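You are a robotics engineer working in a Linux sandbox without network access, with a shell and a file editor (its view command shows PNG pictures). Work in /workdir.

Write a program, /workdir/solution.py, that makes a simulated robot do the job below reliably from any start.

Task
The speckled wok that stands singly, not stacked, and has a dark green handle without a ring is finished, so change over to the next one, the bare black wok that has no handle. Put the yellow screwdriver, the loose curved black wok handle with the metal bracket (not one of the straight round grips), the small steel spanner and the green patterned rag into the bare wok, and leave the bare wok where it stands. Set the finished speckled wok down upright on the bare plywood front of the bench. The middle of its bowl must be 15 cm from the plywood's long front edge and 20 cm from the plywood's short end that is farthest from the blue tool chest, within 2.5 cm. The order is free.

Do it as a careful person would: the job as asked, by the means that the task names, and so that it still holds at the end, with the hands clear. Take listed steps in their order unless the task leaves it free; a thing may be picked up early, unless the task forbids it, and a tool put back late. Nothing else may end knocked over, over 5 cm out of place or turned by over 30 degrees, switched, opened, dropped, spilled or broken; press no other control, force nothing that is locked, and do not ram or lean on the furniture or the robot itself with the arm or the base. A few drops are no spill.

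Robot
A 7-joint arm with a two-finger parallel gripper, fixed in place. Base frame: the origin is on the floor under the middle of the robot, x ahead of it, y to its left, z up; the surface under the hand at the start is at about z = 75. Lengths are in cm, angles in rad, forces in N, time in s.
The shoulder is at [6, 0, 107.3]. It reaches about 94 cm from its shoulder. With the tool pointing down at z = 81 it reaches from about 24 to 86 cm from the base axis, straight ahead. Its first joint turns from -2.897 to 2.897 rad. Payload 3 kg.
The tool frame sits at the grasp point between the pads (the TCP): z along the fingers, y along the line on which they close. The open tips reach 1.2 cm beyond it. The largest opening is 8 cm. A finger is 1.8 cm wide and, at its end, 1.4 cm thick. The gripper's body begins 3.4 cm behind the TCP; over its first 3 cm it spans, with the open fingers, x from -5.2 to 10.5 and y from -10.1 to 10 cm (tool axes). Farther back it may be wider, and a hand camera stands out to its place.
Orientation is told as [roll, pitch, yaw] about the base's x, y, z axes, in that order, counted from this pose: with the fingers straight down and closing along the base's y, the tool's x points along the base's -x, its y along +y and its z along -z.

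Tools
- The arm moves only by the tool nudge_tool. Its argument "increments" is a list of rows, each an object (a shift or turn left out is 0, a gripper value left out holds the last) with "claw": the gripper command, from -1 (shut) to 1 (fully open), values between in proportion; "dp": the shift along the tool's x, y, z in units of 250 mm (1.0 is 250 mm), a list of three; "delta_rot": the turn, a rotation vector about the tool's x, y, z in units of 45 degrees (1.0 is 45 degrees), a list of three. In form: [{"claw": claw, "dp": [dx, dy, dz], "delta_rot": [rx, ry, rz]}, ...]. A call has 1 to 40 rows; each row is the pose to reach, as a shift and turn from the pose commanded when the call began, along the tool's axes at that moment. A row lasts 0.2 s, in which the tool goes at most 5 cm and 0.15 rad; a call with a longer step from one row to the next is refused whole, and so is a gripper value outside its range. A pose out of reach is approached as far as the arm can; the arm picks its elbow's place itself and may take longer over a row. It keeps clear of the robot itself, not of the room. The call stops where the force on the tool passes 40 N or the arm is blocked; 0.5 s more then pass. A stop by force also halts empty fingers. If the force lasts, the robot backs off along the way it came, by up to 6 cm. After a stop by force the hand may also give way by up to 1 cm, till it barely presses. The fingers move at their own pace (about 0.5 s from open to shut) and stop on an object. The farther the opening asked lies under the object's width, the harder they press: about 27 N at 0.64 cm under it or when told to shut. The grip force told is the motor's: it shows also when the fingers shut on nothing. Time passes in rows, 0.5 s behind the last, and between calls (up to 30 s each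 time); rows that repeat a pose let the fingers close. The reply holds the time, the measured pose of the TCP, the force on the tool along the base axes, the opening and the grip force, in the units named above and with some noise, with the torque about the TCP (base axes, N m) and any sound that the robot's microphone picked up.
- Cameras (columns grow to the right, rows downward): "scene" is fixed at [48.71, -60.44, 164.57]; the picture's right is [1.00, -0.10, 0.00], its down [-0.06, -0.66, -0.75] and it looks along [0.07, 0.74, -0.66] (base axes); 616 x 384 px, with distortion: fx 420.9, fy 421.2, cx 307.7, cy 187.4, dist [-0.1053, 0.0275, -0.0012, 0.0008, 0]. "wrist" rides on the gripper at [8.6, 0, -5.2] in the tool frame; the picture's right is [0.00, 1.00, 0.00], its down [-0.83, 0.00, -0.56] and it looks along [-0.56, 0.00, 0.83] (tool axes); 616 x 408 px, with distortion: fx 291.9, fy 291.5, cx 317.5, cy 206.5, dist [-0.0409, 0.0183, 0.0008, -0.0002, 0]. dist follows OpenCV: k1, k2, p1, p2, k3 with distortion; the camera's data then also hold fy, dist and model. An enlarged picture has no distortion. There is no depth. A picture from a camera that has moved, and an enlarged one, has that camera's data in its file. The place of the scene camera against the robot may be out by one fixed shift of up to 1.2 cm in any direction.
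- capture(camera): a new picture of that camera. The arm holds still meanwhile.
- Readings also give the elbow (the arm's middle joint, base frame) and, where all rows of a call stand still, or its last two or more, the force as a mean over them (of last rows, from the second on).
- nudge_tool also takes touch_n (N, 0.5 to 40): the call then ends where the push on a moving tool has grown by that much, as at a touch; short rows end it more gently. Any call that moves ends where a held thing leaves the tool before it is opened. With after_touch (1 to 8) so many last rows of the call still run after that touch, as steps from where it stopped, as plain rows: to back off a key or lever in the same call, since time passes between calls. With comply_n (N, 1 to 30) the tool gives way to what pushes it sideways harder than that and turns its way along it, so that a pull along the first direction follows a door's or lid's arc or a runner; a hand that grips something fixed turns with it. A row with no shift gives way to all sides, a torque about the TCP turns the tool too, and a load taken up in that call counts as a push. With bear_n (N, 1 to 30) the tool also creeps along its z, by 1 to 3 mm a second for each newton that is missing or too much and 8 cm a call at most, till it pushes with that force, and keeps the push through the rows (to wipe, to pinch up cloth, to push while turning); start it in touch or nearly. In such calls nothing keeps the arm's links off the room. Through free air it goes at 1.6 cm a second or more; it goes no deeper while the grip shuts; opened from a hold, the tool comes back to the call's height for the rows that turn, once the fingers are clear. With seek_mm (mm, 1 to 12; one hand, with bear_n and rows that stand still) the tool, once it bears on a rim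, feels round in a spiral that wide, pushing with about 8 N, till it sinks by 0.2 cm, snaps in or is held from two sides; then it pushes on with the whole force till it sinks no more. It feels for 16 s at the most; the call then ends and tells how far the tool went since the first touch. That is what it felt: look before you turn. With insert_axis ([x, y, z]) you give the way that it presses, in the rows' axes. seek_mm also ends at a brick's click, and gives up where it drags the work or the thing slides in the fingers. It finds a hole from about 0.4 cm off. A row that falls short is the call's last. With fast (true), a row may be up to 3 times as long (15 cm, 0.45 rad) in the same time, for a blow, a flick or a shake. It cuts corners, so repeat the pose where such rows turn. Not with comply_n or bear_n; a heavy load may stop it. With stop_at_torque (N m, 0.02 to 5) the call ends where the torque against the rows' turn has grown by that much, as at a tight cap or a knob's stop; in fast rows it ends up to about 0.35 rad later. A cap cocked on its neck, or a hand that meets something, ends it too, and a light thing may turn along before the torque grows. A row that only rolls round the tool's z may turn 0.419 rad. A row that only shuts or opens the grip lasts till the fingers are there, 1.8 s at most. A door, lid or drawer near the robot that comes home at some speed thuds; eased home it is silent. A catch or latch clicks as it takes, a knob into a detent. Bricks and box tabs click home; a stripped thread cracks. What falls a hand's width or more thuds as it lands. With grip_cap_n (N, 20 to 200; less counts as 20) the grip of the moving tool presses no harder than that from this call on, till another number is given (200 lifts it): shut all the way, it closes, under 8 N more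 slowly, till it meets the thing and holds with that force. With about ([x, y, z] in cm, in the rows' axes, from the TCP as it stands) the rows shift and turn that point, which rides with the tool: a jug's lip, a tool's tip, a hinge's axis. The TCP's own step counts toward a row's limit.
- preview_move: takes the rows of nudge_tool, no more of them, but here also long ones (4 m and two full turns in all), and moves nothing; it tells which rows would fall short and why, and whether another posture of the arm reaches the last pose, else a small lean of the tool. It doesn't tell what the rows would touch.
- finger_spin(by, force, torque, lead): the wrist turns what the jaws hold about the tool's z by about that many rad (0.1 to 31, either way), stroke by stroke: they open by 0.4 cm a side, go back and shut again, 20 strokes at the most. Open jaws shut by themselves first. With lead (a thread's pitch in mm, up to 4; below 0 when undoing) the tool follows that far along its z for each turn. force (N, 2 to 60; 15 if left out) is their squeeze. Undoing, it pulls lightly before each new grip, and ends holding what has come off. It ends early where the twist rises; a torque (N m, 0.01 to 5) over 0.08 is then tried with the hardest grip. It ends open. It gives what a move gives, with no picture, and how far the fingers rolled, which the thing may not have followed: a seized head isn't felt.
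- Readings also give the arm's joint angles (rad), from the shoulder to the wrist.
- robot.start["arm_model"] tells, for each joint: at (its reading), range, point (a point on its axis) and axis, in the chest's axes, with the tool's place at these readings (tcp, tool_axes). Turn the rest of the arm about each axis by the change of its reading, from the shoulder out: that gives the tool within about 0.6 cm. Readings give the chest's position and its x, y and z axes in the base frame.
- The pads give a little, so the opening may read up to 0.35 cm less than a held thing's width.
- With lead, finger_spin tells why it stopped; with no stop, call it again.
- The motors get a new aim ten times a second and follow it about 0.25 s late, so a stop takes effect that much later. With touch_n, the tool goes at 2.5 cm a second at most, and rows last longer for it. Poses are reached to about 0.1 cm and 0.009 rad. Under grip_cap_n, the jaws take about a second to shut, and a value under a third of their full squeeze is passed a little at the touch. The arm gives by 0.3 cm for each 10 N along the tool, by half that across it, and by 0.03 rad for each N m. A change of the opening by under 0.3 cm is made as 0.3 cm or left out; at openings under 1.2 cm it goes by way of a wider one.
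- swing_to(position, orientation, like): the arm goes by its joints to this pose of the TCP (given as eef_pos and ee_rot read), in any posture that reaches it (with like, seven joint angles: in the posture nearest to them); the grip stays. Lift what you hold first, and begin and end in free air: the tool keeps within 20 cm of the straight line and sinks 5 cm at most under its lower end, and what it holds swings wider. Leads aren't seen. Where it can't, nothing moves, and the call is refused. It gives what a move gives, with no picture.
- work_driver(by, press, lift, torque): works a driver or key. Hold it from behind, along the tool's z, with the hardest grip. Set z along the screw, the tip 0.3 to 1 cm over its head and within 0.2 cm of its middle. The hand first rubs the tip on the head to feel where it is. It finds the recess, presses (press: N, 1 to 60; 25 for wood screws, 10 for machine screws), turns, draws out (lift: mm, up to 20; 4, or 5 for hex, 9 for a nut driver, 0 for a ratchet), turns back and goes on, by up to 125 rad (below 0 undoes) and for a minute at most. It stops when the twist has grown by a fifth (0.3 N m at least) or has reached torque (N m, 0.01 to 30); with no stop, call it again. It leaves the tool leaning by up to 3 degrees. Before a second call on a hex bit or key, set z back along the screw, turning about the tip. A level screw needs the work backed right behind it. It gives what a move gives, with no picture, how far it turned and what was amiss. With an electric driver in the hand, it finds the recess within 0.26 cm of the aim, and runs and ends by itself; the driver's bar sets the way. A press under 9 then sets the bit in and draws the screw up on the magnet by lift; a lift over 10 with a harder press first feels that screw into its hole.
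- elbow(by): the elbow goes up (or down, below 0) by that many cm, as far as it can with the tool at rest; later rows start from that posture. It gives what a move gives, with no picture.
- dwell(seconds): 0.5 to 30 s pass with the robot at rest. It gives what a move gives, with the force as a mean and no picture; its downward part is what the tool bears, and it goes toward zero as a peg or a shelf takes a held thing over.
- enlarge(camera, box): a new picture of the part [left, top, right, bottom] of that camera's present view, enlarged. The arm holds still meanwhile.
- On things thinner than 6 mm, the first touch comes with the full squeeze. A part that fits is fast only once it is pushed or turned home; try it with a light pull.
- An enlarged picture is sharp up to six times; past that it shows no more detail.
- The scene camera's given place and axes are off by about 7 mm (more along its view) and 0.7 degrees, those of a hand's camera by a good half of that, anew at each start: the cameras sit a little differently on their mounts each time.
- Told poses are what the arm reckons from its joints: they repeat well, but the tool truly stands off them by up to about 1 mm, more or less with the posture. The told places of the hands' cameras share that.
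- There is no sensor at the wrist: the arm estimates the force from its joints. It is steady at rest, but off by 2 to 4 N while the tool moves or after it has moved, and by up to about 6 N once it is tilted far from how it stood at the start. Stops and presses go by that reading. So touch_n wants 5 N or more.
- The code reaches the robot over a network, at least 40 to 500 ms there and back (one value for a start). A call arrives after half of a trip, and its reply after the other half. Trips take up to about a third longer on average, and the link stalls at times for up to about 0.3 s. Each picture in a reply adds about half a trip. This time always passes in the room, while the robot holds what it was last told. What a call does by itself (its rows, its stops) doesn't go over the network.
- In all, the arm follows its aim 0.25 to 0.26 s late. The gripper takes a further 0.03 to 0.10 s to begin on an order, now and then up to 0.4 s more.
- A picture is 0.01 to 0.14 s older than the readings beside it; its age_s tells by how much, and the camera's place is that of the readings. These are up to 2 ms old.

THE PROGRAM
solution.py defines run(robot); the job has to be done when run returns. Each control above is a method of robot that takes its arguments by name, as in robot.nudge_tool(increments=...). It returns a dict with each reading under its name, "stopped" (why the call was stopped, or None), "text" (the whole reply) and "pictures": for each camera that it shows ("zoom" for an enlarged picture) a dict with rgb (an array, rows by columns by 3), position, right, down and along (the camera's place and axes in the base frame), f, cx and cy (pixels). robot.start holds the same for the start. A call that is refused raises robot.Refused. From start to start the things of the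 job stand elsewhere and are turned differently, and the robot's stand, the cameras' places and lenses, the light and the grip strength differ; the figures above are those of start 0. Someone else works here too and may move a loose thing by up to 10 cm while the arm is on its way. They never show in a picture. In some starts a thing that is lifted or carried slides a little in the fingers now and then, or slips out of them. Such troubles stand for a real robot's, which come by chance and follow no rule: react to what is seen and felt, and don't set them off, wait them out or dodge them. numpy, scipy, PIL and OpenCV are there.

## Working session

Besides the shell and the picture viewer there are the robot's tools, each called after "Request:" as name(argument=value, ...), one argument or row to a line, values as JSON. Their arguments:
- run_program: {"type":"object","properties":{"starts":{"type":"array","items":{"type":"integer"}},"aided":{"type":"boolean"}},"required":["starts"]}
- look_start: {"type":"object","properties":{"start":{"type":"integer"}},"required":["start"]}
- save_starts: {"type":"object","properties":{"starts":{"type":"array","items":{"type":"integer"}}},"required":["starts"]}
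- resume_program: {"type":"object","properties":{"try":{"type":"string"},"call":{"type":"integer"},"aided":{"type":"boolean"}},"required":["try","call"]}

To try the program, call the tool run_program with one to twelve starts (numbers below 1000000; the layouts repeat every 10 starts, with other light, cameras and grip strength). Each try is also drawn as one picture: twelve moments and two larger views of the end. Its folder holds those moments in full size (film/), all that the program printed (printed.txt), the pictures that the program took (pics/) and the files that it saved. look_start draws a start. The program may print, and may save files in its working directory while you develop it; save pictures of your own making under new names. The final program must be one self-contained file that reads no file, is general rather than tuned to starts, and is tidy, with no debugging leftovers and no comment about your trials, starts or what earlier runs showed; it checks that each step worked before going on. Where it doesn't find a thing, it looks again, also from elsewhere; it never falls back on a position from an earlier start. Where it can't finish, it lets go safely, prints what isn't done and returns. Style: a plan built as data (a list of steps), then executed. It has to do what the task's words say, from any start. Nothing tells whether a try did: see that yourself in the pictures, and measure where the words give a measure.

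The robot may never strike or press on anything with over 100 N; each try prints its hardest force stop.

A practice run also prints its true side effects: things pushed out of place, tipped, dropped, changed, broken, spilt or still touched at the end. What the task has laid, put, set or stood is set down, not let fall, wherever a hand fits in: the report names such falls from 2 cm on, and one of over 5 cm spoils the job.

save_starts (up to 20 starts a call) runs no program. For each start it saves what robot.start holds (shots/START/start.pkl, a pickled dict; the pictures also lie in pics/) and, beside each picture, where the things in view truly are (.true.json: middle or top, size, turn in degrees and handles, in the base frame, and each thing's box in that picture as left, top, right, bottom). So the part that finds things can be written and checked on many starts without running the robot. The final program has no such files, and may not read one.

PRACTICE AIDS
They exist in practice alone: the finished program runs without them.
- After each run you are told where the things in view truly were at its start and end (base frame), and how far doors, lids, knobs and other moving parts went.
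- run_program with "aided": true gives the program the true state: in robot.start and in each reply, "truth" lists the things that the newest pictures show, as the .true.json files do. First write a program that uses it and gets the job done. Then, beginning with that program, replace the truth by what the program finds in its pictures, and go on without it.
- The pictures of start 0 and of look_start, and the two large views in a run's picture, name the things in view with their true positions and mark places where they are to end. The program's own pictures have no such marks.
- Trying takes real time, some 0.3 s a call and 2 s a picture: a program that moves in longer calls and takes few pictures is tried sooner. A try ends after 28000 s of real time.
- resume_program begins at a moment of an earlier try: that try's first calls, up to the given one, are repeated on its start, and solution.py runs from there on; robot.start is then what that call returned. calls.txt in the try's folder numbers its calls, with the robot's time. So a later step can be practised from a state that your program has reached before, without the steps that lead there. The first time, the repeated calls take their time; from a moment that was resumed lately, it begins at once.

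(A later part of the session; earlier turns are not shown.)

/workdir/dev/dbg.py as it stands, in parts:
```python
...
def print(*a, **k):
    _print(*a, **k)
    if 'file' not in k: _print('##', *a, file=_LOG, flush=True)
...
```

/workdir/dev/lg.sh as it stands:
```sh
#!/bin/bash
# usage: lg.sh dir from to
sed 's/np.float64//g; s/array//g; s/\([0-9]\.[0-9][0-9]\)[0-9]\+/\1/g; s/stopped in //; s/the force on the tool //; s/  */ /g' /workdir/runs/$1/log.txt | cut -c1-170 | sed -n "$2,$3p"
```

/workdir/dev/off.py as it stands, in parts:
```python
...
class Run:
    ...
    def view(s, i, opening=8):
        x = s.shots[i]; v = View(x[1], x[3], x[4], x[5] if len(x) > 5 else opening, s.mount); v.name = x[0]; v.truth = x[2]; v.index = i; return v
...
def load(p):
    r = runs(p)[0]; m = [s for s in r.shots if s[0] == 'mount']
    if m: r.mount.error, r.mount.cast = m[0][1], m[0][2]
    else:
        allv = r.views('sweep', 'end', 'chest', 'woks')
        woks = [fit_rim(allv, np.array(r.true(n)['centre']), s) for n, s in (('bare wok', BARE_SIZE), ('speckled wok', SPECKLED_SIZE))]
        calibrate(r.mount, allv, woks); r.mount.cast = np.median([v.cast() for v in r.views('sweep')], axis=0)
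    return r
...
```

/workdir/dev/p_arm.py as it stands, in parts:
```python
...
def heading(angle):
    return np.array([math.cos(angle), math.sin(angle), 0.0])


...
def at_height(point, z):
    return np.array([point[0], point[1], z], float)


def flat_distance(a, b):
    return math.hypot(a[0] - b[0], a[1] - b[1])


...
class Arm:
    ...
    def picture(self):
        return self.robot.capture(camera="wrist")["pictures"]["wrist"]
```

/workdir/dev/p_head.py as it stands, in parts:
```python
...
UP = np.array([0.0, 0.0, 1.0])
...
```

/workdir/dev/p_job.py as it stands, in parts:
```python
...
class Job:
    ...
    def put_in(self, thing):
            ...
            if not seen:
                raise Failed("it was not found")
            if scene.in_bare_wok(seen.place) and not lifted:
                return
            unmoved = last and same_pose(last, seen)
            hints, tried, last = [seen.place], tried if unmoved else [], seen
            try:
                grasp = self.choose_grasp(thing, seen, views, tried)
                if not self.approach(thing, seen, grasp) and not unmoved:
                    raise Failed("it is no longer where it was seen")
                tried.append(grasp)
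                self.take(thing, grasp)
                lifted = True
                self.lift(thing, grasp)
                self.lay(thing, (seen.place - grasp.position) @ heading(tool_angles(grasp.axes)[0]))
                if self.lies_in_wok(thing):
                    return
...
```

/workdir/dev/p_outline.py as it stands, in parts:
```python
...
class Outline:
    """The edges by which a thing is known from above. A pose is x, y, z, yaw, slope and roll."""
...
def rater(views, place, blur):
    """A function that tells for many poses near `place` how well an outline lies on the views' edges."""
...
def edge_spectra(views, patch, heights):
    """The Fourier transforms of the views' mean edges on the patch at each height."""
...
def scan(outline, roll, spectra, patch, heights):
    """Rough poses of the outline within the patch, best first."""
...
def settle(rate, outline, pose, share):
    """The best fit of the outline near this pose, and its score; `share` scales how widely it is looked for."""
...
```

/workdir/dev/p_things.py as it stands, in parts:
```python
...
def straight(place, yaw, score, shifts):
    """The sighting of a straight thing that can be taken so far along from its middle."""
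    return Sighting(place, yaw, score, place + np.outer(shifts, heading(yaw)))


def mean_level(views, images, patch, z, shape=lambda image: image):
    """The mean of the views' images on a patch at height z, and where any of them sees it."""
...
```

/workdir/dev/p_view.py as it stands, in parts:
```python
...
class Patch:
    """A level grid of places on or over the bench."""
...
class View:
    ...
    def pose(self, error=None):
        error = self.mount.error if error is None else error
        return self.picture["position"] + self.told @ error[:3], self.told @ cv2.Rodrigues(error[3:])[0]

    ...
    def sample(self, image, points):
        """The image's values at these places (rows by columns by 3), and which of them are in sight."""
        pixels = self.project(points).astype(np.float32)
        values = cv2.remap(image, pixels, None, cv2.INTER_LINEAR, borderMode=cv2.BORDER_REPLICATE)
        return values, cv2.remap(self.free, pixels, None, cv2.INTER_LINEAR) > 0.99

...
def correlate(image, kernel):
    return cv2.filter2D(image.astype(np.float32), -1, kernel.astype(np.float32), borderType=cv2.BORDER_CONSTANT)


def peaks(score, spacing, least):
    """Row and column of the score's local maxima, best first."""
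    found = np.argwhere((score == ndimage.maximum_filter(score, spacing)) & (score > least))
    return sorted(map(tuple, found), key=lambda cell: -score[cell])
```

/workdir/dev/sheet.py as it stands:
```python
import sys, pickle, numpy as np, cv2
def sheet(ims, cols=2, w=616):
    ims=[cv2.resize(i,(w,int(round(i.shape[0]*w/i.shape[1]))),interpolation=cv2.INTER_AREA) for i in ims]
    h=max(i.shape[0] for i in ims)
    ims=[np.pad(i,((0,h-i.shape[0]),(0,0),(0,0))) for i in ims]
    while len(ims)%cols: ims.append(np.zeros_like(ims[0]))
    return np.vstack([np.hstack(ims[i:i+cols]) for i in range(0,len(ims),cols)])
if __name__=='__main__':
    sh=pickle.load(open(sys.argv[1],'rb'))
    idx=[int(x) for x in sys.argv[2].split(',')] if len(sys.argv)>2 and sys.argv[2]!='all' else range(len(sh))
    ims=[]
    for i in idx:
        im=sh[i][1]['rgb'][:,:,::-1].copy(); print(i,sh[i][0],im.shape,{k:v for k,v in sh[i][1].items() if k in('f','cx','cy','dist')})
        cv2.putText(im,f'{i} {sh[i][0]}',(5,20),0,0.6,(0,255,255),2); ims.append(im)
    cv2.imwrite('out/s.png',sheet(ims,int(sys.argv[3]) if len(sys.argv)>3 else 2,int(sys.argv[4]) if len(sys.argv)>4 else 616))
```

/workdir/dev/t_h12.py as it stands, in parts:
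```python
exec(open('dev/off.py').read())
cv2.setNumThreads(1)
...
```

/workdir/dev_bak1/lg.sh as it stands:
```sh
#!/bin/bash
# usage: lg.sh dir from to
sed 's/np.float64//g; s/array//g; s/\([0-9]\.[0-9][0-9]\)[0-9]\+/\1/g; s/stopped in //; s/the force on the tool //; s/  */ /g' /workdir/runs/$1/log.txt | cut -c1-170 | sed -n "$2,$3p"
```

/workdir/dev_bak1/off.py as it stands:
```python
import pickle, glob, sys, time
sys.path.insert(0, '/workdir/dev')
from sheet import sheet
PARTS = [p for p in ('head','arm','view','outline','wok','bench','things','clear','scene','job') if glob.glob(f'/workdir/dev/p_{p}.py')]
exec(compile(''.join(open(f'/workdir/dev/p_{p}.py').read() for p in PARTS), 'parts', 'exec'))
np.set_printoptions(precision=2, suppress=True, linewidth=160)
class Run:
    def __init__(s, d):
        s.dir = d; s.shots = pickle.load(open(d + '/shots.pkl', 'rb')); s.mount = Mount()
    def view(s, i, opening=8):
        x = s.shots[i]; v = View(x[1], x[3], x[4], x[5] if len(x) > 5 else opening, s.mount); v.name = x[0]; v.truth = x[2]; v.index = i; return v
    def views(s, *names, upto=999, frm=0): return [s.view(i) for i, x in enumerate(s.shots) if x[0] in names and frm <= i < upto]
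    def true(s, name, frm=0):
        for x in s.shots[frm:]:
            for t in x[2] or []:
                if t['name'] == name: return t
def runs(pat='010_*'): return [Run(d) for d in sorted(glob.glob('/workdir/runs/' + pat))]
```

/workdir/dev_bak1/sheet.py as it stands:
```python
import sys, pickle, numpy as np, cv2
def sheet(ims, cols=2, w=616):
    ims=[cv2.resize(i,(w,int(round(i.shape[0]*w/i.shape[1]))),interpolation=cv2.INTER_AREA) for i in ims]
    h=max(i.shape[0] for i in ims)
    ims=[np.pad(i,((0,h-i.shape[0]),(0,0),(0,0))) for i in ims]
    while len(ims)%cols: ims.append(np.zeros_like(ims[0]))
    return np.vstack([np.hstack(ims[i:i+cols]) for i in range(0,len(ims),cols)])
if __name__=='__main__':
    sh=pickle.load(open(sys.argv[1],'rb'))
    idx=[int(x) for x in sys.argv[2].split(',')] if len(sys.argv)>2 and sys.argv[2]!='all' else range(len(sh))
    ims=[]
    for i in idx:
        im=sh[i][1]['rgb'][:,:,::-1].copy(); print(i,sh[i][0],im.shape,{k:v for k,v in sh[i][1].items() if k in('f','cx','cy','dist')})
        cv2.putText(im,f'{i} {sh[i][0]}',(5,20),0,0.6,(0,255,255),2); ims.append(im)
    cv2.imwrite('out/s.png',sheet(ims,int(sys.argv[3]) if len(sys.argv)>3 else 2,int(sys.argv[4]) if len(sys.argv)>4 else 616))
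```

Request:
run_program(
  starts=[0,3,8,9],
  aided=true,
)

```text
start 0: the program ran to its end; ended at 405 s after 192 calls; force stops 0; side effects: none; picture: runs/015_start0/film.png
truly, at the start (base frame, cm): screwdriver middle [47.0, 65.0, 77.3], turned 51.0 degrees; bare wok middle [48.4, 18.7, 79.1], turned -45.0 degrees; wok handle middle [69.4, 44.7, 80.2], turned -133.0 degrees; spanner middle [24.5, 25.9, 75.2], turned -24.0 degrees; speckled wok middle [48.7, 62.6, 79.4], turned -29.0 degrees; plywood bench front top [47.0, 18.0, 75.0], turned -45.0 degrees; patterned rag middle [56.8, 46.6, 75.2], its own corners [[53.0, 40.8, 75.5], [50.9, 43.8, 75.3], [60.3, 52.0, 75.3], [62.5, 49.0, 75.5]], 41% lying open; wok handle middle [27.8, 74.4, 81.1], turned -29.0 degrees
truly, at the end (base frame, cm): screwdriver middle [51.1, 18.8, 77.1], turned -45.0 degrees; bare wok middle [48.5, 18.8, 79.1], turned -45.0 degrees; wok handle middle [47.6, 21.0, 77.7], turned -132.0 degrees; spanner middle [48.4, 19.6, 75.5], turned 46.0 degrees; speckled wok middle [19.3, 47.0, 79.4], turned -28.0 degrees; plywood bench front top [47.0, 18.0, 75.0], turned -45.0 degrees; patterned rag middle [49.8, 17.9, 77.6], its own corners [[47.2, 11.8, 77.7], [44.6, 14.0, 77.5], [52.6, 23.4, 76.2], [54.6, 21.6, 78.6]], 33% lying open; screw middle [5.1, 52.5, 81.8], turned 62.0 degrees; wok handle middle [-2.0, 58.2, 81.1], turned -28.0 degrees
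done: survey the bench
spanner: it was lost while lifting
spanner: it is no longer where it was seen
done: put the spanner into the bare wok
done: put the screwdriver into the bare wok
done: set the speckled wok on the plywood
done: put the loose handle into the bare wok
done: put the rag into the bare wok
done: check the speckled wok's place

start 3: the program ran to its end; ended at 349 s after 180 calls; force stops 0; side effects: none; picture: runs/015_start3/film.png
truly, at the start (base frame, cm): screwdriver middle [74.2, 12.7, 77.3], turned 6.0 degrees; bare wok middle [42.5, -21.0, 79.1], turned -90.0 degrees; wok handle middle [75.6, -17.5, 80.2], turned -178.0 degrees; spanner middle [46.0, 3.9, 75.2], turned -165.0 degrees; speckled wok middle [73.7, 9.8, 79.4], turned -75.0 degrees; plywood bench front top [41.0, -20.5, 75.0], turned -90.0 degrees; patterned rag middle [68.1, -7.2, 75.2], its own corners [[61.3, -8.6, 75.5], [62.0, -5.0, 75.3], [74.4, -5.9, 75.3], [73.8, -9.5, 75.5]], 41% lying open; eye bolt middle [63.8, -23.8, 79.6], turned -90.0 degrees; eye bolt middle [63.0, -20.5, 79.1], turned -90.0 degrees; eye bolt middle [63.9, -28.8, 77.0], turned -90.0 degrees; eye bolt middle [65.7, -25.5, 77.0], turned -90.0 degrees; eye bolt middle [65.1, -18.9, 77.0], turned -90.0 degrees; thick round grip middle [72.3, -23.8, 79.6], turned -90.0 degrees; thin round grip middle [71.5, -20.5, 79.1], turned -90.0 degrees
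truly, at the end (base frame, cm): screwdriver middle [44.5, -22.9, 77.2], turned -91.0 degrees; bare wok middle [42.5, -21.0, 79.1], turned -90.0 degrees; wok handle middle [43.2, -18.1, 77.8], turned -180.0 degrees; spanner middle [42.6, -20.4, 75.5], turned -180.0 degrees; speckled wok middle [42.7, 19.7, 79.4], turned -70.0 degrees; plywood bench front top [41.0, -20.5, 75.0], turned -90.0 degrees; patterned rag middle [42.7, -23.6, 77.5], its own corners [[36.2, -25.4, 76.5], [36.5, -22.4, 77.9], [48.8, -22.0, 78.5], [48.5, -25.0, 76.7]], 31% lying open; wok handle middle [34.5, 42.3, 81.1], turned -70.0 degrees
done: survey the bench
spanner: it was lost while lifting
done: put the spanner into the bare wok
done: put the screwdriver into the bare wok
done: set the speckled wok on the plywood
done: put the loose handle into the bare wok
done: put the rag into the bare wok
done: check the speckled wok's place

start 8: the program ran to its end; ended at 340 s after 160 calls; force stops 0; side effects: none; picture: runs/015_start8/film.png
truly, at the start (base frame, cm): screwdriver middle [43.4, 68.6, 77.3], turned 51.0 degrees; bare wok middle [44.9, 22.3, 79.1], turned -45.0 degrees; wok handle middle [65.8, 48.2, 80.2], turned -133.0 degrees; spanner middle [25.2, 38.0, 75.2], turned 68.0 degrees; speckled wok middle [45.2, 66.1, 79.4], turned -29.0 degrees; plywood bench front top [43.5, 21.6, 75.0], turned -45.0 degrees; patterned rag middle [53.2, 50.1, 75.2], its own corners [[49.4, 44.4, 75.5], [47.3, 47.4, 75.3], [56.8, 55.6, 75.3], [58.9, 52.6, 75.5]], 41% lying open; eye bolt middle [59.0, 37.2, 79.1], turned -45.0 degrees; eye bolt middle [62.0, 35.4, 79.6], turned -45.0 degrees; eye bolt middle [59.4, 39.8, 77.0], turned -45.0 degrees; eye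 bolt middle [64.5, 35.6, 77.0], turned -45.0 degrees; eye bolt middle [65.5, 32.0, 77.0], turned -45.0 degrees; thin round grip middle [65.0, 43.2, 79.1], turned -45.0 degrees; thick round grip middle [67.9, 41.4, 79.6], turned -45.0 degrees; eyeless round grip middle [66.6, 42.4, 77.0], turned -45.0 degrees; thick round grip middle [65.4, 45.9, 77.0], turned -45.0 degrees
truly, at the end (base frame, cm): screwdriver middle [47.5, 22.3, 77.1], turned -47.0 degrees; bare wok middle [44.9, 22.3, 79.1], turned -45.0 degrees; wok handle middle [44.4, 24.1, 77.8], turned -127.0 degrees; spanner middle [44.8, 23.5, 75.5], turned 45.0 degrees; speckled wok middle [15.8, 50.8, 79.4], turned -27.0 degrees; plywood bench front top [43.5, 21.6, 75.0], turned -45.0 degrees; patterned rag middle [47.2, 20.7, 77.5], its own corners [[44.0, 14.9, 76.2], [41.9, 17.1, 78.0], [50.5, 26.1, 78.1], [52.5, 23.5, 76.8]], 31% lying open; wok handle middle [-5.6, 61.8, 81.1], turned -27.0 degrees
done: survey the bench
done: put the spanner into the bare wok
done: put the screwdriver into the bare wok
done: set the speckled wok on the plywood
done: put the loose handle into the bare wok
done: put the rag into the bare wok
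done: check the speckled wok's place

start 9: the program ran to its end; ended at 443 s after 225 calls; force stops 0; side effects: none; picture: runs/015_start9/film.png
truly, at the start (base frame, cm): screwdriver middle [47.0, 65.0, 77.3], turned 51.0 degrees; bare wok middle [48.4, 18.7, 79.1], turned -45.0 degrees; wok handle middle [69.4, 44.7, 80.2], turned -133.0 degrees; spanner middle [19.9, 33.2, 75.2], turned -159.0 degrees; speckled wok middle [48.7, 62.6, 79.4], turned -29.0 degrees; plywood bench front top [47.0, 18.0, 75.0], turned -45.0 degrees; patterned rag middle [56.8, 46.6, 75.2], its own corners [[53.0, 40.8, 75.5], [50.9, 43.8, 75.3], [60.3, 52.0, 75.3], [62.5, 49.0, 75.5]], 41% lying open; screw middle [34.7, 68.6, 81.8], turned 60.0 degrees; screw middle [36.0, 69.8, 80.7], turned 61.0 degrees; screw middle [36.4, 71.5, 81.8], turned 60.0 degrees; wok handle middle [27.8, 74.4, 81.1], turned -29.0 degrees; eye bolt middle [62.6, 33.6, 79.1], turned -45.0 degrees; eye bolt middle [62.9, 36.3, 77.0], turned -45.0 degrees
truly, at the end (base frame, cm): screwdriver middle [51.7, 17.7, 77.4], turned -56.0 degrees; bare wok middle [48.5, 18.8, 79.1], turned -45.0 degrees; wok handle middle [47.3, 21.3, 77.7], turned -136.0 degrees; spanner middle [19.9, 33.2, 75.2], turned -159.0 degrees; speckled wok middle [19.2, 47.4, 79.4], turned -27.0 degrees; plywood bench front top [47.0, 18.0, 75.0], turned -45.0 degrees; patterned rag middle [49.3, 18.0, 77.1], its own corners [[45.7, 12.3, 78.5], [44.3, 14.2, 76.4], [52.2, 23.6, 75.6], [54.4, 20.9, 77.4]], 30% lying open; thick round grip middle [71.6, 37.7, 79.6], turned -45.0 degrees; eye bolt middle [65.6, 31.7, 79.6], turned -45.0 degrees; thick round grip middle [75.2, 34.5, 77.0], turned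 -45.0 degrees; eye bolt middle [69.1, 28.4, 77.0], turned -45.0 degrees; eye bolt middle [68.2, 31.9, 77.0], turned -45.0 degrees; thick round grip middle [74.2, 37.9, 77.0], turned -45.0 degrees; thin round grip middle [68.5, 39.7, 78.8], turned -45.0 degrees; steel tray middle [71.6, 38.0, 77.2], turned -45.0 degrees; eye bolt middle [62.6, 33.7, 78.7], turned -45.0 degrees
done: survey the bench
failed: put the spanner into the bare wok: it was not found
done: put the screwdriver into the bare wok
done: set the speckled wok on the plywood
done: put the loose handle into the bare wok
done: put the rag into the bare wok
done: check the speckled wok's place
failed: put the spanner into the bare wok: it was not found
NOT DONE: put the spanner into the bare wok
```

```bash
cd /workdir; dev/lg.sh 015_start9 1 400 | grep -v '^ t ' | sed -n 1,60p | grep -v find_again | cut -c1-130; python3 dev/sheet.py runs/015_start9/shots.pkl 0,8,9,11,12,13 3 500 >/dev/null
```

```text
shot 0 _s survey find_bench look
shot 1 _s survey find_bench look
shot 2 _s survey find_bench look
 find_seam (([45.43, 40.18, 0. ]), ([ 0.7 , 0.71, -0. ])) 0.1s
shot 3 _s survey find_bench look
shot 4 _s survey find_bench look
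 chest_side 1 0.0s
 find_woks [W([49.06 18.81] r14.9 d8.1 s0.74), W([49.43 63.51] r15.9 d8.5 s0.90), W([34.32 93.65] r15.7 d11.1 s0.63)] 0.2s
shot 5 _s survey identify_woks look
shot 6 _s survey identify_woks look
shot 7 _s survey identify_woks look
 find_woks [W([49.02 18.65] r14.7 d8.5 s0.65), W([49.07 62.68] r15.8 d9.1 s0.68), W([34.05 92.73] r15.4 d11.9 s0.58)] 0.5s
 handle_bearing ((0.64), (0.18)) 0.2s
 find_woks [W([48.48 18.67] r14.7 d8.0 s0.97), W([48.67 62.55] r15.6 d8.6 s0.91), W([34.09 92.94] r15.4 d10.4 s0.63)] 0.4s
 handle_bearing ((2.63), (0.72)) 0.2s
 handle_bearing ((2.63), (0.74)) 0.2s
 find_seam (([39.83, 44.6 , 0. ]), ([ 0.7 , 0.71, -0. ])) 0.1s
 find_edge (39.6) 0.2s
shot 8 survey find_goal look_twice look
shot 9 survey find_goal look_twice look
 find_edge (20.0) 0.1s
 find_edge (14.60) 0.0s
GOAL [19.16 47.3 0. ] mount [-0.17 -0.61 0.79 0. 0.01 0. ] [0. 0. 0.]
## done: survey the bench
 find spanner [67.11 75.03 75.35] yaw 2.21 score 0.33 1.1s
shot 11 locate sight look_twice look
shot 12 locate sight look_twice look
 find spanner [57.49 91.56 75.35] yaw 2.19 score 0.33 0.2s
shot 13 locate sight look_twice look
shot 14 locate sight look_twice look
 find spanner [56.53 51.56 75.35] yaw 0.42 score 0.17 0.1s
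shot 15 locate sight look_twice look
shot 16 locate sight look_twice look
 find spanner [78.5 29.28 75.35] yaw 0.78 score 0.67 0.1s
shot 17 locate sight look_twice look
shot 18 locate sight look_twice look
 find spanner [72.16 13.36 75.35] yaw 2.37 score 0.50 0.1s
shot 19 locate sight look_twice look
shot 20 locate sight look_twice look
 find spanner [61.54 28.28 75.35] yaw 1.83 score 0.33 0.1s
shot 21 locate sight look_twice look
shot 22 locate sight look_twice look
 find spanner None 0.1s
shot 23 locate sight look_twice look
shot 24 locate sight look_twice look
 find spanner None 0.1s
shot 25 locate sight look_twice look
shot 26 locate sight look_twice look
 find spanner [43.25 81.74 75.35] yaw 0.34 score 0.50 0.1s
shot 27 locate sight look_twice look
shot 28 locate sight look_twice look
```

```bash
cd /workdir; python3 dev/sheet.py runs/015_start9/shots.pkl 0,8,9,21,22,4 3 560 >/dev/null
```

```text
(no output)
```

View /workdir/out/s.png

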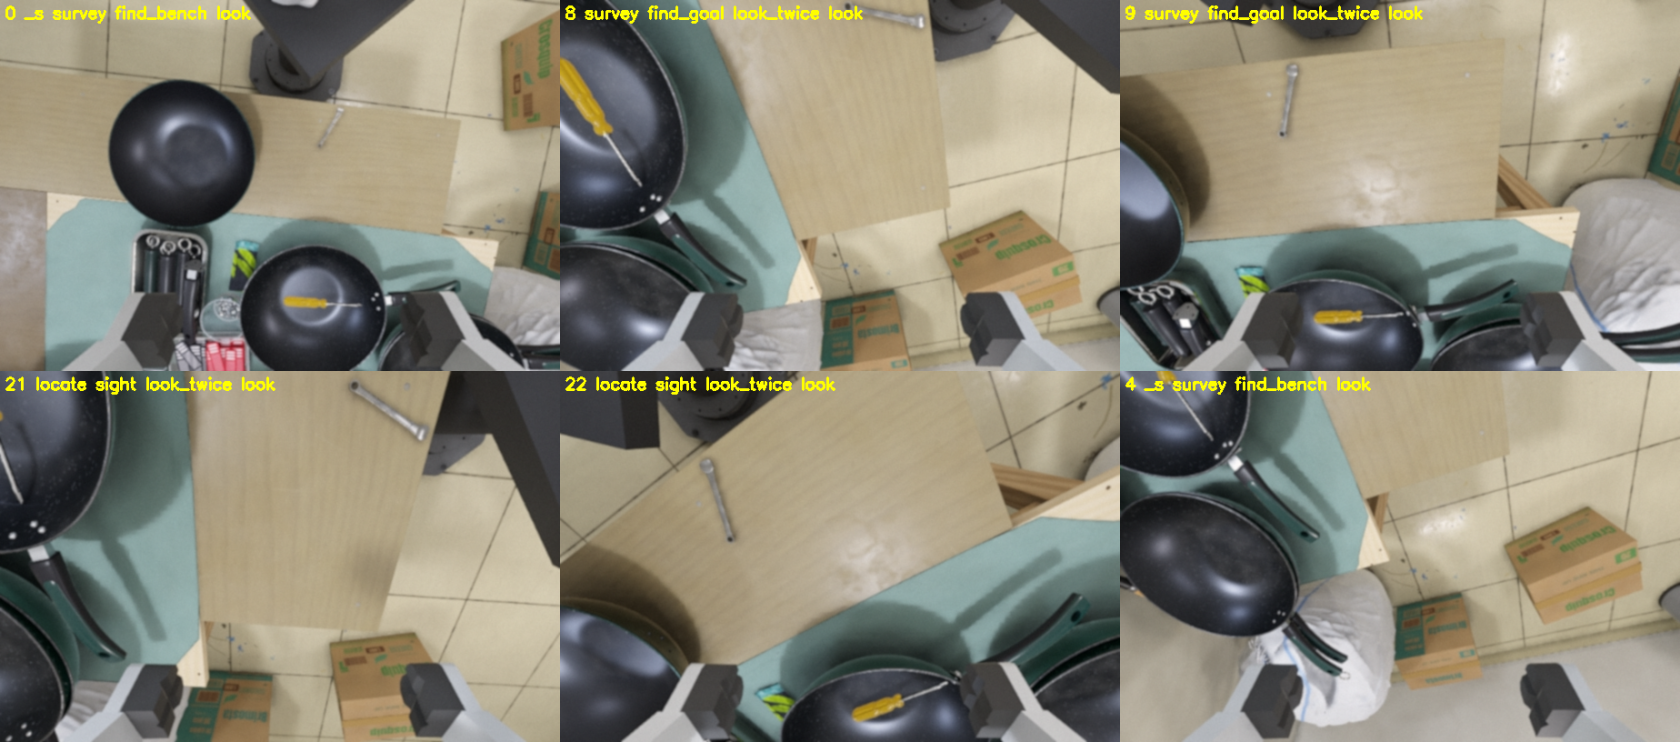

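```bash
cd /workdir; cat > dev/t_s1.py <<'EOF'
exec(open('dev/off.py').read())
ims=[]
for pat in ('013_*','015_start0','015_start3','015_start8'):
    r=load(pat)
    i=[i for i,s in enumerate(r.shots) if 'approach' in s[0]][0]
    j=[i for i,s in enumerate(r.shots) if 'lies_in' in s[0]][0]
    row=[]
    for k in (i,i-1,j):
        v=r.view(k); t=[t for t in v.truth if t['name']=='spanner'][0]
        patch=Patch(t['centre'],(7,2.2),0.025,math.radians(t['yaw']))
        im,_=v.sample(v.picture['rgb'],patch.points+(t['centre'][2]+0.15)*UP)
        im=im[...,::-1].astype(np.uint8).copy()
        for x in range(-6,7):
            cv2.line(im,(int((x+7)/0.025),0),(int((x+7)/0.025),10),(0,0,255),1); cv2.putText(im,str(x),(int((x+7)/0.025)-8,24),0,0.4,(0,0,255),1)
        for y in range(-2,3): cv2.line(im,(0,int((y+2.2)/0.025)),(10,int((y+2.2)/0.025)),(0,0,255),1)
        row.append(im)
    ims.append(np.hstack(row)); print(t)
cv2.imwrite('out/s.png',np.vstack(ims))
EOF
python3 dev/t_s1.py | head -1
```

```text
{'name': 'spanner', 'centre': [43.7, 21.7, 75.5], 'size': [10.6, 1.6, 0.5], 'yaw': 47.0, 'tilt': 1, 'foot_top_z': [75.2, 75.9], 'handles': [[43.7, 21.7, 75.5]]}
```

View /workdir/out/s.png

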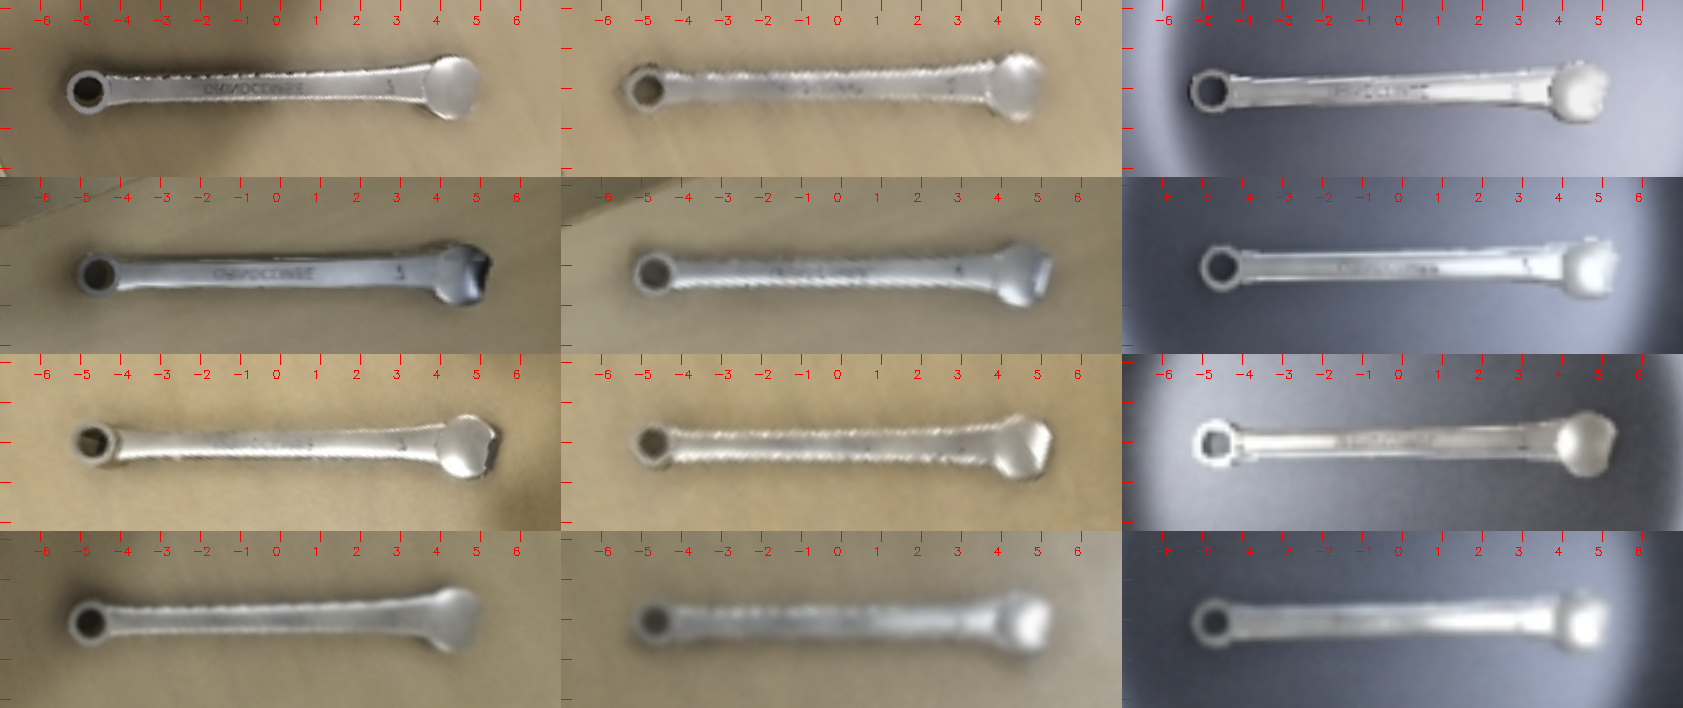

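```bash
cd /workdir; cat > dev/n_span.py <<'EOF'
def relief(colours, window):
    """How much each cell stands out, from 0 to 1, against ground that is wider than half the window."""
    scaled = np.clip((colours - [0.0, 0.0, 4.2]) * [200.0, 200.0, 70.0] + 128, 0, 255).astype(np.uint8)
    excess = ((scaled - cv2.medianBlur(scaled, window).astype(np.float32)) ** 2).sum(axis=2)
    return excess / (excess + SIG ** 2)
SIG = 9.0

def find_spanner(views, centre, reach, heights, woks):
    """The spanner: a grey bar with a head at each end that stands out from the ground all round it."""
    z = np.min(heights)
    patch = Patch(centre, reach + 7, 0.13 if reach < 20 else 0.22)
    colours = [view.colours() for view in views]
    standing, seen = mean_level(views, colours, patch, z, lambda image: relief(image, int(1.6 / patch.cell) * 2 + 1))
    greys = [(np.linalg.norm(each[..., :2] - [0, -0.03], axis=2) < 0.2).astype(np.float32) for each in colours]
    steel = standing * mean_level(views, greys, patch, z)[0]
    around = np.where(seen, standing, 0.3)
    offsets, best = Patch((0, 0), 7.2, patch.cell).points, (0.0,)
    global ALL; ALL = []
    for yaw in np.arange(0, math.pi, 0.04):
        along, across = offsets @ heading(yaw), np.abs(offsets @ heading(yaw + math.pi / 2))
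        parts = [(np.abs(along - x) < length) & (across < width) for x, length, width in PARTS_]
        gaps = [(np.abs(along - x) < 0.6) & (across < 0.5) for x in (-6.4, 6.4)] + [(np.abs(along) < 6) & (np.abs(across - 1.5) < 0.4)]
        inside = np.min([correlate(steel, part / part.sum()) for part in parts], axis=0)
        outside = [correlate(around, gap / gap.sum()) for gap in gaps]
        score = inside - KE * np.maximum(outside[0], outside[1]) - KS * outside[2]
        cell = np.unravel_index(score.argmax(), score.shape)
        best = max(best, (score[cell], yaw, cell))
        ALL.append((score[cell], patch.points[cell], inside[cell], [o[cell] for o in outside]))
    if best[0] <= 0:
        return None
    score, yaw, cell = best
    return straight(at_height(patch.points[cell], z), yaw, score, (0.0, -1.5, 1.5, -2.5, 2.5))
PARTS_ = [(-4.5, 0.6, 0.5), (-2.0, 1.9, 0.3), (2.0, 1.9, 0.3), (4.5, 0.6, 0.5)]
KE, KS = 0.6, 0.6
EOF
cat > dev/t_s2.py <<'EOF'
exec(open('dev/off.py').read()); exec(open('dev/n_span.py').read())
cv2.setNumThreads(1)
import multiprocessing as mp
def aim_of(vs):
    def ax(v):
        p,A=v.pose(); return p,A@np.array([0,math.sin(0.15),math.cos(0.15)])
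    (p,d),(q,e)=[ax(v) for v in vs]; x=np.linalg.lstsq(np.column_stack([d,-e]),q-p,rcond=None)[0]; return p+d*x[0]
def cases(pat):
    r=load(pat); out=[]; S=r.shots
    m=[i for i,s in enumerate(S) if s[0]=='mount']
    if m: out.append((pat,tuple(range(m[0])),'over'))
    else: out.append((pat,tuple(i for i,s in enumerate(S) if s[0] in('sweep','end','chest','woks')),'over'))
    i=0; n=0
    while i<len(S)-1:
        if 'sight look_twice' in S[i][0] and 'sight look_twice' in S[i+1][0]:
            n+=1
            if n<14: out.append((pat,(i,i+1),'pair'))
            i+=2
        else:
            if 'approach' in S[i][0] or 'lies_in' in S[i][0]: out.append((pat,(i,),'one'))
            i+=1
    return out
def one(c):
    r=load(c[0]); vs=[r.view(i) for i in c[1]]
    ts=[t for v in vs for t in v.truth or [] if t['name']=='spanner']; t=ts[0] if ts else None
    b=[t for v in vs for t in v.truth or [] if t['name']=='bare wok']
    if c[2]=='over': aim,reach=np.array(b[0]['centre'])+[0,0,0],42
    elif c[2]=='pair': aim,reach=aim_of(vs),15
    else: aim,reach=r.shots[c[1][0]][3],8
    t0=time.time(); seen=find_spanner(vs,aim,reach,(75.35,),[])
    d=t and flat_distance(aim,t['centre'])
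    ok=bool(seen and t and flat_distance(seen.place,t['centre'])<1.2)
    false=max([a for a in ALL if not t or flat_distance(a[1],t['centre'])>4] or [(0,0,0,[0])],key=lambda a:a[0])
    a=max(ALL,key=lambda a:a[0])
    return dict(c=c,d=d,ok=ok,near=bool(t and d<reach),score=seen.score if seen else 0,false=false,a=a,err=ok and (flat_distance(seen.place,t['centre']),abs(math.sin(seen.yaw-math.radians(t['yaw'])))),inwok=bool(t and b and flat_distance(b[0]['centre'],t['centre'])<9),time=time.time()-t0)
if __name__=='__main__':
    pats=sys.argv[1:] or ['010_start1','010_start2','010_start4','010_start6','010_start7','011_*','013_*','014_start2','014_start5','015_start0','015_start3','015_start8','015_start9']
    cs=sum((cases(p) for p in pats),[])
    with mp.Pool(2) as p: res=p.map(one,cs,1)
    for kind in ('over','pair','one'):
        R=[r for r in res if r['c'][2]==kind]
        print(kind,len(R),'time',round(np.mean([r['time'] for r in R]),1),'ok',np.sort([r['score'] for r in R if r['ok'] and not r['inwok']]),'inwok',np.sort([r['score'] for r in R if r['ok'] and r['inwok']]))
        print('  err',np.max([r['err'] for r in R if r['ok']],axis=0))
        print('  missed',[(r['c'][:2] if kind!='over' else r['c'][0],round(r['d']),r['inwok']) for r in R if r['near'] and not r['ok']])
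        for r in sorted(R,key=lambda r:-r['false'][0])[:3]: print('  false',r['c'][0],r['c'][1][:2],round(float(r['false'][0]),2),r['false'][1],round(float(r['false'][2]),2),np.array(r['false'][3]))
        for r in sorted([r for r in R if r['ok'] and not r['inwok']],key=lambda r:r['score'])[:3]: print('  low',r['c'][0],r['c'][1][:2],round(r['d']),round(float(r['a'][0]),2),round(float(r['a'][2]),2),np.array(r['a'][3]))
EOF
time OMP_NUM_THREADS=1 OPENBLAS_NUM_THREADS=1 python3 dev/t_s2.py
```

```text
over 13 time 6.0 ok [0.54 0.63 0.72 0.74 0.75 0.76 0.76 0.76 0.77 0.77 0.77 0.77 0.79] inwok []
  err [0.47 0.03]
  missed []
  false 010_start4 (0, 1) 0.46 [92.82 34.32  0.  ] 0.59 [-0.    0.    0.23]
  false 010_start1 (0, 1) 0.41 [ -0.42 -19.06   0.  ] 0.47 [0.   0.07 0.04]
  false 013_* (0, 1) 0.41 [ -0.42 -18.84   0.  ] 0.46 [-0.    0.05  0.03]
  low 015_start9 (0, 1) 32 0.54 0.8 [0.33 0.04 0.1 ]
  low 010_start6 (0, 1) 23 0.63 0.72 [0.07 0.02 0.08]
  low 014_start5 (0, 1) 40 0.72 0.81 [0.08 0.04 0.07]
pair 62 time 2.6 ok [0.42 0.64 0.65 0.68 0.75 0.8  0.8  0.8  0.81 0.83 0.84] inwok []
  err [0.51 0.04]
  missed []
  false 014_start2 (40, 41) 0.45 [  2.02 -36.2    0.  ] 0.57 [0.13 0.13 0.07]
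  false 015_start9 (33, 34) 0.44 [66.49 45.67  0.  ] 0.84 [0.22 0.19 0.44]
  false 014_start2 (42, 43) 0.42 [ 40.85 -53.49   0.  ] 0.77 [0.01 0.   0.56]
  low 015_start3 (14, 15) 4 0.42 0.8 [0.04 0.53 0.11]
  low 015_start9 (21, 22) 16 0.64 0.9 [0.36 0.03 0.09]
  low 015_start0 (16, 17) 0 0.65 0.75 [0.09 0.03 0.08]
one 67 time 1.6 ok [0.27 0.31 0.35 0.56 0.6  0.7  0.7  0.74 0.78] inwok [0.41 0.43 0.43 0.49 0.49 0.68 0.72]
  err [0.69 0.06]
  missed [(('011_*', (26,)), 2, True), (('011_*', (83,)), 3, True), (('013_*', (20,)), 3, True), (('013_*', (39,)), 2, True), (('013_*', (44,)), 3, True), (('015_start0', (40,)), 1, True), (('015_start0', (45,)), 1, True), (('015_start3', (23,)), 1, True), (('015_start3', (36,)), 1, True), (('015_start3', (41,)), 1, True), (('015_start8', (32,)), 1, True), (('015_start8', (37,)), 1, True)]
  false 014_start2 (27,) 0.52 [ 52.37 -72.87   0.  ] 0.86 [0.01 0.04 0.54]
  false 011_* (81,) 0.44 [63.31 42.99  0.  ] 0.85 [0.19 0.02 0.49]
  false 014_start5 (122,) 0.43 [61.53 52.35  0.  ] 0.67 [0.03 0.03 0.37]
  low 015_start3 (16,) 2 0.27 0.74 [0.05 0.65 0.15]
  low 015_start0 (18,) 1 0.31 0.77 [0.61 0.02 0.15]
  low 015_start0 (15,) 1 0.35 0.8 [0.6  0.02 0.15]
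real	2m59.234s
user	5m47.950s
sys	0m4.599s
```

```bash
cd /workdir; cp dev/n_span.py dev/n_span1.py; cat > dev/n_span.py <<'EOF'
def arc(x, radius, start, end, z=0.0):
    return [(x + radius * math.cos(angle), radius * math.sin(angle), z) for angle in np.linspace(start, end, 6)]

def spanner_outline():
    half = [arc(-4.7, 0.56, 1.0, math.pi), arc(-4.7, 0.3, 0, math.pi), arc(4.45, 0.78, 0.1, 2.1),
            [(-4.1, 0.34, 0), (0.0, 0.39, 0)], [(0.0, 0.39, 0), (2.2, 0.42, 0), (3.6, 0.53, 0)]]
    return Outline([np.array(stroke) * [1, side, 1] for stroke in half for side in (1, -1)])

def find_spanner(views, centre, reach, heights, woks):
    global ALL
    outline, patch = spanner_outline(), Patch(centre, reach + 6, 0.13 if reach < 20 else 0.2)
    seeds = scan(outline, 0.0, edge_spectra(views, patch, heights), patch, heights)[:8]
    seeds += [pose + [0, 0, 0, math.pi, 0, 0] for pose in seeds]
    ALL = []
    if not seeds:
        return None
    for blur, share, kept in ((0.13, 0.5, 6), (0.07, 0.25, 1)):
        rate = rater(views, at_height(centre, np.mean(heights)), blur)
        fits = sorted((settle(rate, outline, seed, share) for seed in seeds), key=lambda fit: -fit[1])
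        seeds = [pose for pose, _ in fits[:kept]]
    ALL = [(s, p[:3], 0, [0]) for p, s in fits]
    pose, score = fits[0]
    return straight(at_height(pose, heights[0]), pose[3], score, (0.0, -1.5, 1.5, -2.5, 2.5))
EOF
sed -i 's/a=max(ALL,key=lambda a:a\[0\])/a=max(ALL or [(0,0,0,[0])],key=lambda a:a[0])/' dev/t_s2.py
time OMP_NUM_THREADS=1 OPENBLAS_NUM_THREADS=1 python3 dev/t_s2.py
```

```text
over 13 time 2.9 ok [0.62 0.64 0.65 0.65 0.67 0.67 0.68 0.69] inwok []
  err [0.21 0.02]
  missed [('010_start2', 32, False), ('010_start6', 23, False), ('010_start7', 40, False), ('011_*', 24, False), ('014_start5', 40, False)]
  false 010_start6 (0, 1) 0.69 [84.26 69.74 75.8 ] 0.0 [0]
  false 010_start2 (0, 1) 0.68 [ 65.54 -80.9   75.4 ] 0.0 [0]
  false 011_* (0, 1) 0.67 [82.28  2.53 74.54] 0.0 [0]
  low 010_start4 (0, 1) 36 0.62 0.0 [0]
  low 015_start9 (0, 1) 32 0.64 0.0 [0]
  low 010_start1 (0, 1) 24 0.65 0.0 [0]
pair 62 time 0.8 ok [0.61 0.66 0.69 0.7  0.71 0.77 0.78 0.78 0.79 0.8 ] inwok []
  err [0.23 0.02]
  missed [(('015_start0', (16, 17)), 0, False)]
  false 015_start9 (11, 12) 0.78 [61.54 83.32 75.32] 0.0 [0]
  false 013_* (11, 12) 0.71 [34.68 48.8  75.27] 0.0 [0]
  false 015_start8 (15, 16) 0.71 [34.3  86.81 75.34] 0.0 [0]
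  low 015_start0 (13, 14) 1 0.61 0.0 [0]
  low 014_start5 (24, 25) 20 0.66 0.0 [0]
  low 014_start5 (22, 23) 23 0.69 0.0 [0]
one 67 time 0.4 ok [0.74 0.76 0.8  0.81 0.82 0.83 0.83 0.86] inwok [0.71 0.73 0.74 0.77 0.79 0.82 0.83 0.84 0.84 0.84 0.84 0.84 0.86]
  err [0.66 0.03]
  missed [(('013_*', (39,)), 2, True), (('015_start0', (40,)), 1, True), (('015_start0', (45,)), 1, True), (('015_start3', (13,)), 2, False), (('015_start3', (36,)), 1, True), (('015_start8', (32,)), 1, True), (('015_start8', (37,)), 1, True)]
  false 015_start3 (13,) 0.87 [54.5  -4.63 75.17] 0.0 [0]
  false 014_start2 (27,) 0.84 [ 51.82 -72.93  75.26] 0.0 [0]
  false 011_* (16,) 0.8 [11.19 23.05 75.53] 0.0 [0]
  low 015_start0 (18,) 1 0.74 0.0 [0]
  low 015_start0 (15,) 1 0.76 0.0 [0]
  low 015_start0 (12,) 2 0.8 0.0 [0]
real	1m4.867s
user	2m0.652s
sys	0m5.786s
```

```bash
cd /workdir; cp dev/n_span.py dev/n_span2.py; cat > dev/n_span.py <<'EOF'
exec(open('dev/n_span2.py').read()); exec(open('dev/n_span1.py').read())
def find_spanner(views, centre, reach, heights, woks):
    z = np.min(heights)
    patch = Patch(centre, reach + 7, 0.16 if reach < 20 else 0.25)
    colours = [view.colours() for view in views]
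    standing, seen = mean_level(views, colours, patch, z, lambda image: relief(image, int(1.6 / patch.cell) * 2 + 1))
    greys = [(np.linalg.norm(each[..., :2] - [0, -0.03], axis=2) < 0.2).astype(np.float32) for each in colours]
    steel = standing * mean_level(views, greys, patch, z)[0]
    around = np.where(seen, standing, 0.3)
    offsets = Patch((0, 0), 7.2, patch.cell).points
    best=np.full(patch.shape,-1.0); feat=np.zeros(patch.shape+(9,))
    for yaw in np.arange(0, math.pi, 0.06):
        along, across = offsets @ heading(yaw), offsets @ heading(yaw + math.pi / 2)
        parts = [(np.abs(along - x) < length) & (np.abs(across) < width) for x, length, width in PARTS_]
        gaps = [(np.abs(along - x) < 0.5) & (np.abs(across) < 0.5) for x in (-6.1, 6.1)] + [(np.abs(along) < 6) & (np.abs(across - y) < 0.4) for y in (-1.5,1.5)]
        ins = [correlate(steel, part / part.sum()) for part in parts]
        outside = [correlate(around, gap / gap.sum()) for gap in gaps]
        score = np.min(ins,axis=0) - 0.2 * (outside[0]+ outside[1]) - 0.5 * (outside[2]+outside[3])
        b=score>best; best[b]=score[b]; feat[b]=np.dstack(ins+outside+[0*score+yaw])[b]
    global ALL,CAND; ALL=[]; CAND=[]
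    outline=spanner_outline(); rates=[(rater(views, at_height(centre, z), b),s) for b,s in ((0.13,0.4),(0.07,0.2))]
    for cell in peaks(best,int(4/patch.cell),0.1)[:4]:
        fits=[]
        for flip in (0,math.pi):
            p=np.array([*patch.points[cell][:2],z,feat[cell][-1]+flip,0,0])
            for rate,s in rates: p,sc=settle(rate,outline,p,s)
            fits.append((sc,p))
        sc,p=max(fits,key=lambda f:f[0]); CAND.append((patch.points[cell],feat[cell],best[cell],sc,p))
        ALL.append((best[cell],patch.points[cell],0,[0]))
    if not CAND: return None
    return straight(CAND[0][4][:3],CAND[0][4][3],CAND[0][2],(0,))
EOF
sed -i 's/return dict(c=c,/return dict(cand=CAND,t=t,c=c,/; s/^    for kind in (.over.,.pair.,.one.):/    pickle.dump(res,open("out\/sp.pkl","wb"))\n&/' dev/t_s2.py
time OMP_NUM_THREADS=1 OPENBLAS_NUM_THREADS=1 python3 dev/t_s2.py | grep -v 'false\|low\|missed'
cat > dev/t_s3.py <<'EOF'
import pickle,numpy as np,math
np.set_printoptions(precision=2,suppress=True,linewidth=170)
res=pickle.load(open('out/sp.pkl','rb'))
for kind in (('over',),('pair','one')):
    T=[];F=[]
    for r in res:
        if r['c'][2] not in kind: continue
        for pt,f,b,sc,p in r['cand']:
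            d=r['t'] and math.hypot(*(pt[:2]-r['t']['centre'][:2]))
            row=(b*sc,r['c'][0],r['c'][1][0],r['inwok'],pt[:2],f[:8],round(float(b),2),round(float(sc),2))
            if r['t'] and d<1.2: T.append(row)
            elif not r['t'] or d>4: F.append(row)
    print(kind,'TRUE'); [print(' ',round(float(x[0]),2),*x[1:]) for x in sorted(T,key=lambda x:x[0])[:9]]
    print(kind,'FALSE'); [print(' ',round(float(x[0]),2),*x[1:]) for x in sorted(F,key=lambda x:-x[0])[:8]]
EOF
python3 dev/t_s3.py
```

```text
over 13 time 5.5 ok [0.61 0.65 0.7  0.71 0.71 0.73 0.73 0.73 0.75 0.75 0.76 0.76 0.77] inwok []
  err [0.28 0.06]
pair 62 time 2.0 ok [0.6  0.63 0.65 0.73 0.74 0.75 0.77 0.79 0.79 0.82 0.83] inwok []
  err [0.55 0.02]
one 67 time 1.1 ok [0.42 0.53 0.54 0.56 0.56 0.69 0.71 0.72 0.74] inwok [0.42 0.43 0.45 0.49 0.55 0.67 0.7 ]
  err [0.57 0.02]
('over',) TRUE
  0.34 010_start6 0 False [28.65 45.05] [0.72 0.81 0.79 0.81 0.06 0.04 0.05 0.12] 0.61 0.55
  0.41 015_start9 0 False [19.9 33.2] [0.88 0.86 0.85 0.83 0.39 0.04 0.14 0.05] 0.65 0.64
  0.43 014_start5 0 False [24.9  50.45] [0.84 0.84 0.82 0.82 0.12 0.08 0.09 0.05] 0.71 0.61
  0.46 010_start4 0 False [40.5 24.5] [0.91 0.87 0.85 0.83 0.05 0.11 0.08 0.04] 0.73 0.62
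  0.47 010_start7 0 False [ 44.7 -11.4] [0.83 0.84 0.83 0.89 0.05 0.06 0.07 0.04] 0.75 0.63
  0.48 015_start8 0 False [25.4  38.05] [0.86 0.88 0.88 0.87 0.07 0.03 0.08 0.12] 0.73 0.65
  0.48 015_start0 0 False [24.65 25.95] [0.92 0.9  0.89 0.84 0.1  0.14 0.07 0.08] 0.71 0.67
  0.49 015_start3 0 False [46.  4.] [0.9  0.87 0.9  0.84 0.09 0.05 0.11 0.11] 0.7 0.69
  0.49 010_start2 0 False [ 46.05 -15.8 ] [0.9  0.84 0.84 0.85 0.05 0.11 0.08 0.03] 0.76 0.64
('over',) FALSE
  0.24 010_start1 0 False [ -0.35 -18.95] [0.52 0.74 0.75 0.5  0.01 0.08 0.02 0.05] 0.45 0.52
  0.23 011_* 0 False [ -0.6  -18.95] [ 0.5   0.63  0.63  0.53 -0.    0.11  0.02  0.04] 0.44 0.52
  0.22 013_* 0 False [ -0.6  -18.95] [0.48 0.62 0.62 0.54 0.   0.11 0.02 0.04] 0.43 0.52
  0.21 010_start4 0 False [92.5 34.5] [0.6  0.58 0.63 0.72 0.06 0.05 0.1  0.36] 0.32 0.64
  0.18 010_start2 0 False [ 56.3  -82.55] [0.69 0.68 0.69 0.68 0.18 0.29 0.14 0.25] 0.39 0.47
  0.18 015_start0 0 False [  3.4  -19.05] [0.52 0.72 0.69 0.69 0.12 0.23 0.08 0.08] 0.37 0.49
  0.18 015_start3 0 False [ -5.25 -46.75] [0.48 0.75 0.51 0.46 0.22 0.24 0.03 0.01] 0.35 0.51
  0.17 014_start5 0 False [  3.15 -19.05] [0.51 0.66 0.61 0.59 0.   0.3  0.08 0.08] 0.37 0.47
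('pair', 'one') TRUE
  0.12 013_* 20 True [43.56 21.98] [0.74 0.74 0.68 0.64 0.82 0.01 0.52 0.13] 0.15 0.77
  0.15 015_start3 23 True [ 42.86 -20.58] [0.86 0.79 0.81 0.69 0.85 0.29 0.37 0.18] 0.18 0.84
  0.35 015_start3 16 False [48.97  5.24] [0.7  0.93 0.93 0.74 0.03 0.55 0.21 0.11] 0.42 0.82
  0.35 015_start3 18 True [ 42.91 -20.58] [0.7  0.8  0.84 0.92 0.28 0.6  0.1  0.1 ] 0.42 0.84
  0.36 015_start0 25 True [48.63 19.96] [0.81 0.87 0.86 0.82 0.32 0.26 0.43 0.09] 0.43 0.83
  0.38 015_start8 19 True [44.91 23.7 ] [0.84 0.91 0.92 0.84 0.37 0.17 0.46 0.09] 0.45 0.84
  0.39 015_start0 16 False [24.   26.65] [0.76 0.89 0.88 0.78 0.22 0.03 0.09 0.07] 0.63 0.61
  0.39 015_start0 18 False [23.84 26.91] [0.78 0.9  0.87 0.79 0.56 0.02 0.2  0.08] 0.53 0.74
  0.4 015_start0 13 False [23.93 26.67] [0.77 0.89 0.87 0.84 0.17 0.03 0.09 0.06] 0.65 0.61
('pair', 'one') FALSE
  0.26 011_* 21 True [36.38 74.04] [0.74 0.85 0.88 0.74 0.97 0.05 0.1  0.1 ] 0.43 0.6
  0.24 015_start0 23 True [40.27 70.26] [0.7  0.85 0.87 0.7  0.78 0.09 0.12 0.1 ] 0.42 0.56
  0.23 015_start9 57 False [67.04 44.38] [0.71 0.78 0.73 0.71 0.61 0.04 0.24 0.1 ] 0.41 0.57
  0.23 013_* 18 True [36.45 74.01] [0.68 0.85 0.89 0.7  0.95 0.04 0.09 0.11] 0.39 0.61
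  0.23 014_start2 40 False [  1.76 -40.1 ] [0.59 0.66 0.72 0.6  0.27 0.18 0.1  0.03] 0.44 0.52
  0.22 014_start2 24 False [ 55.32 -62.98] [0.87 0.94 0.93 0.9  0.09 0.82 0.52 0.17] 0.35 0.63
  0.21 014_start2 27 False [ 52.31 -73.02] [0.87 0.85 0.86 0.91 0.09 0.07 0.52 0.55] 0.28 0.75
  0.21 015_start0 43 True [66.84 44.22] [0.76 0.77 0.82 0.78 0.77 0.06 0.22 0.09] 0.44 0.49
real	2m20.329s
user	4m32.406s
sys	0m3.480s
```

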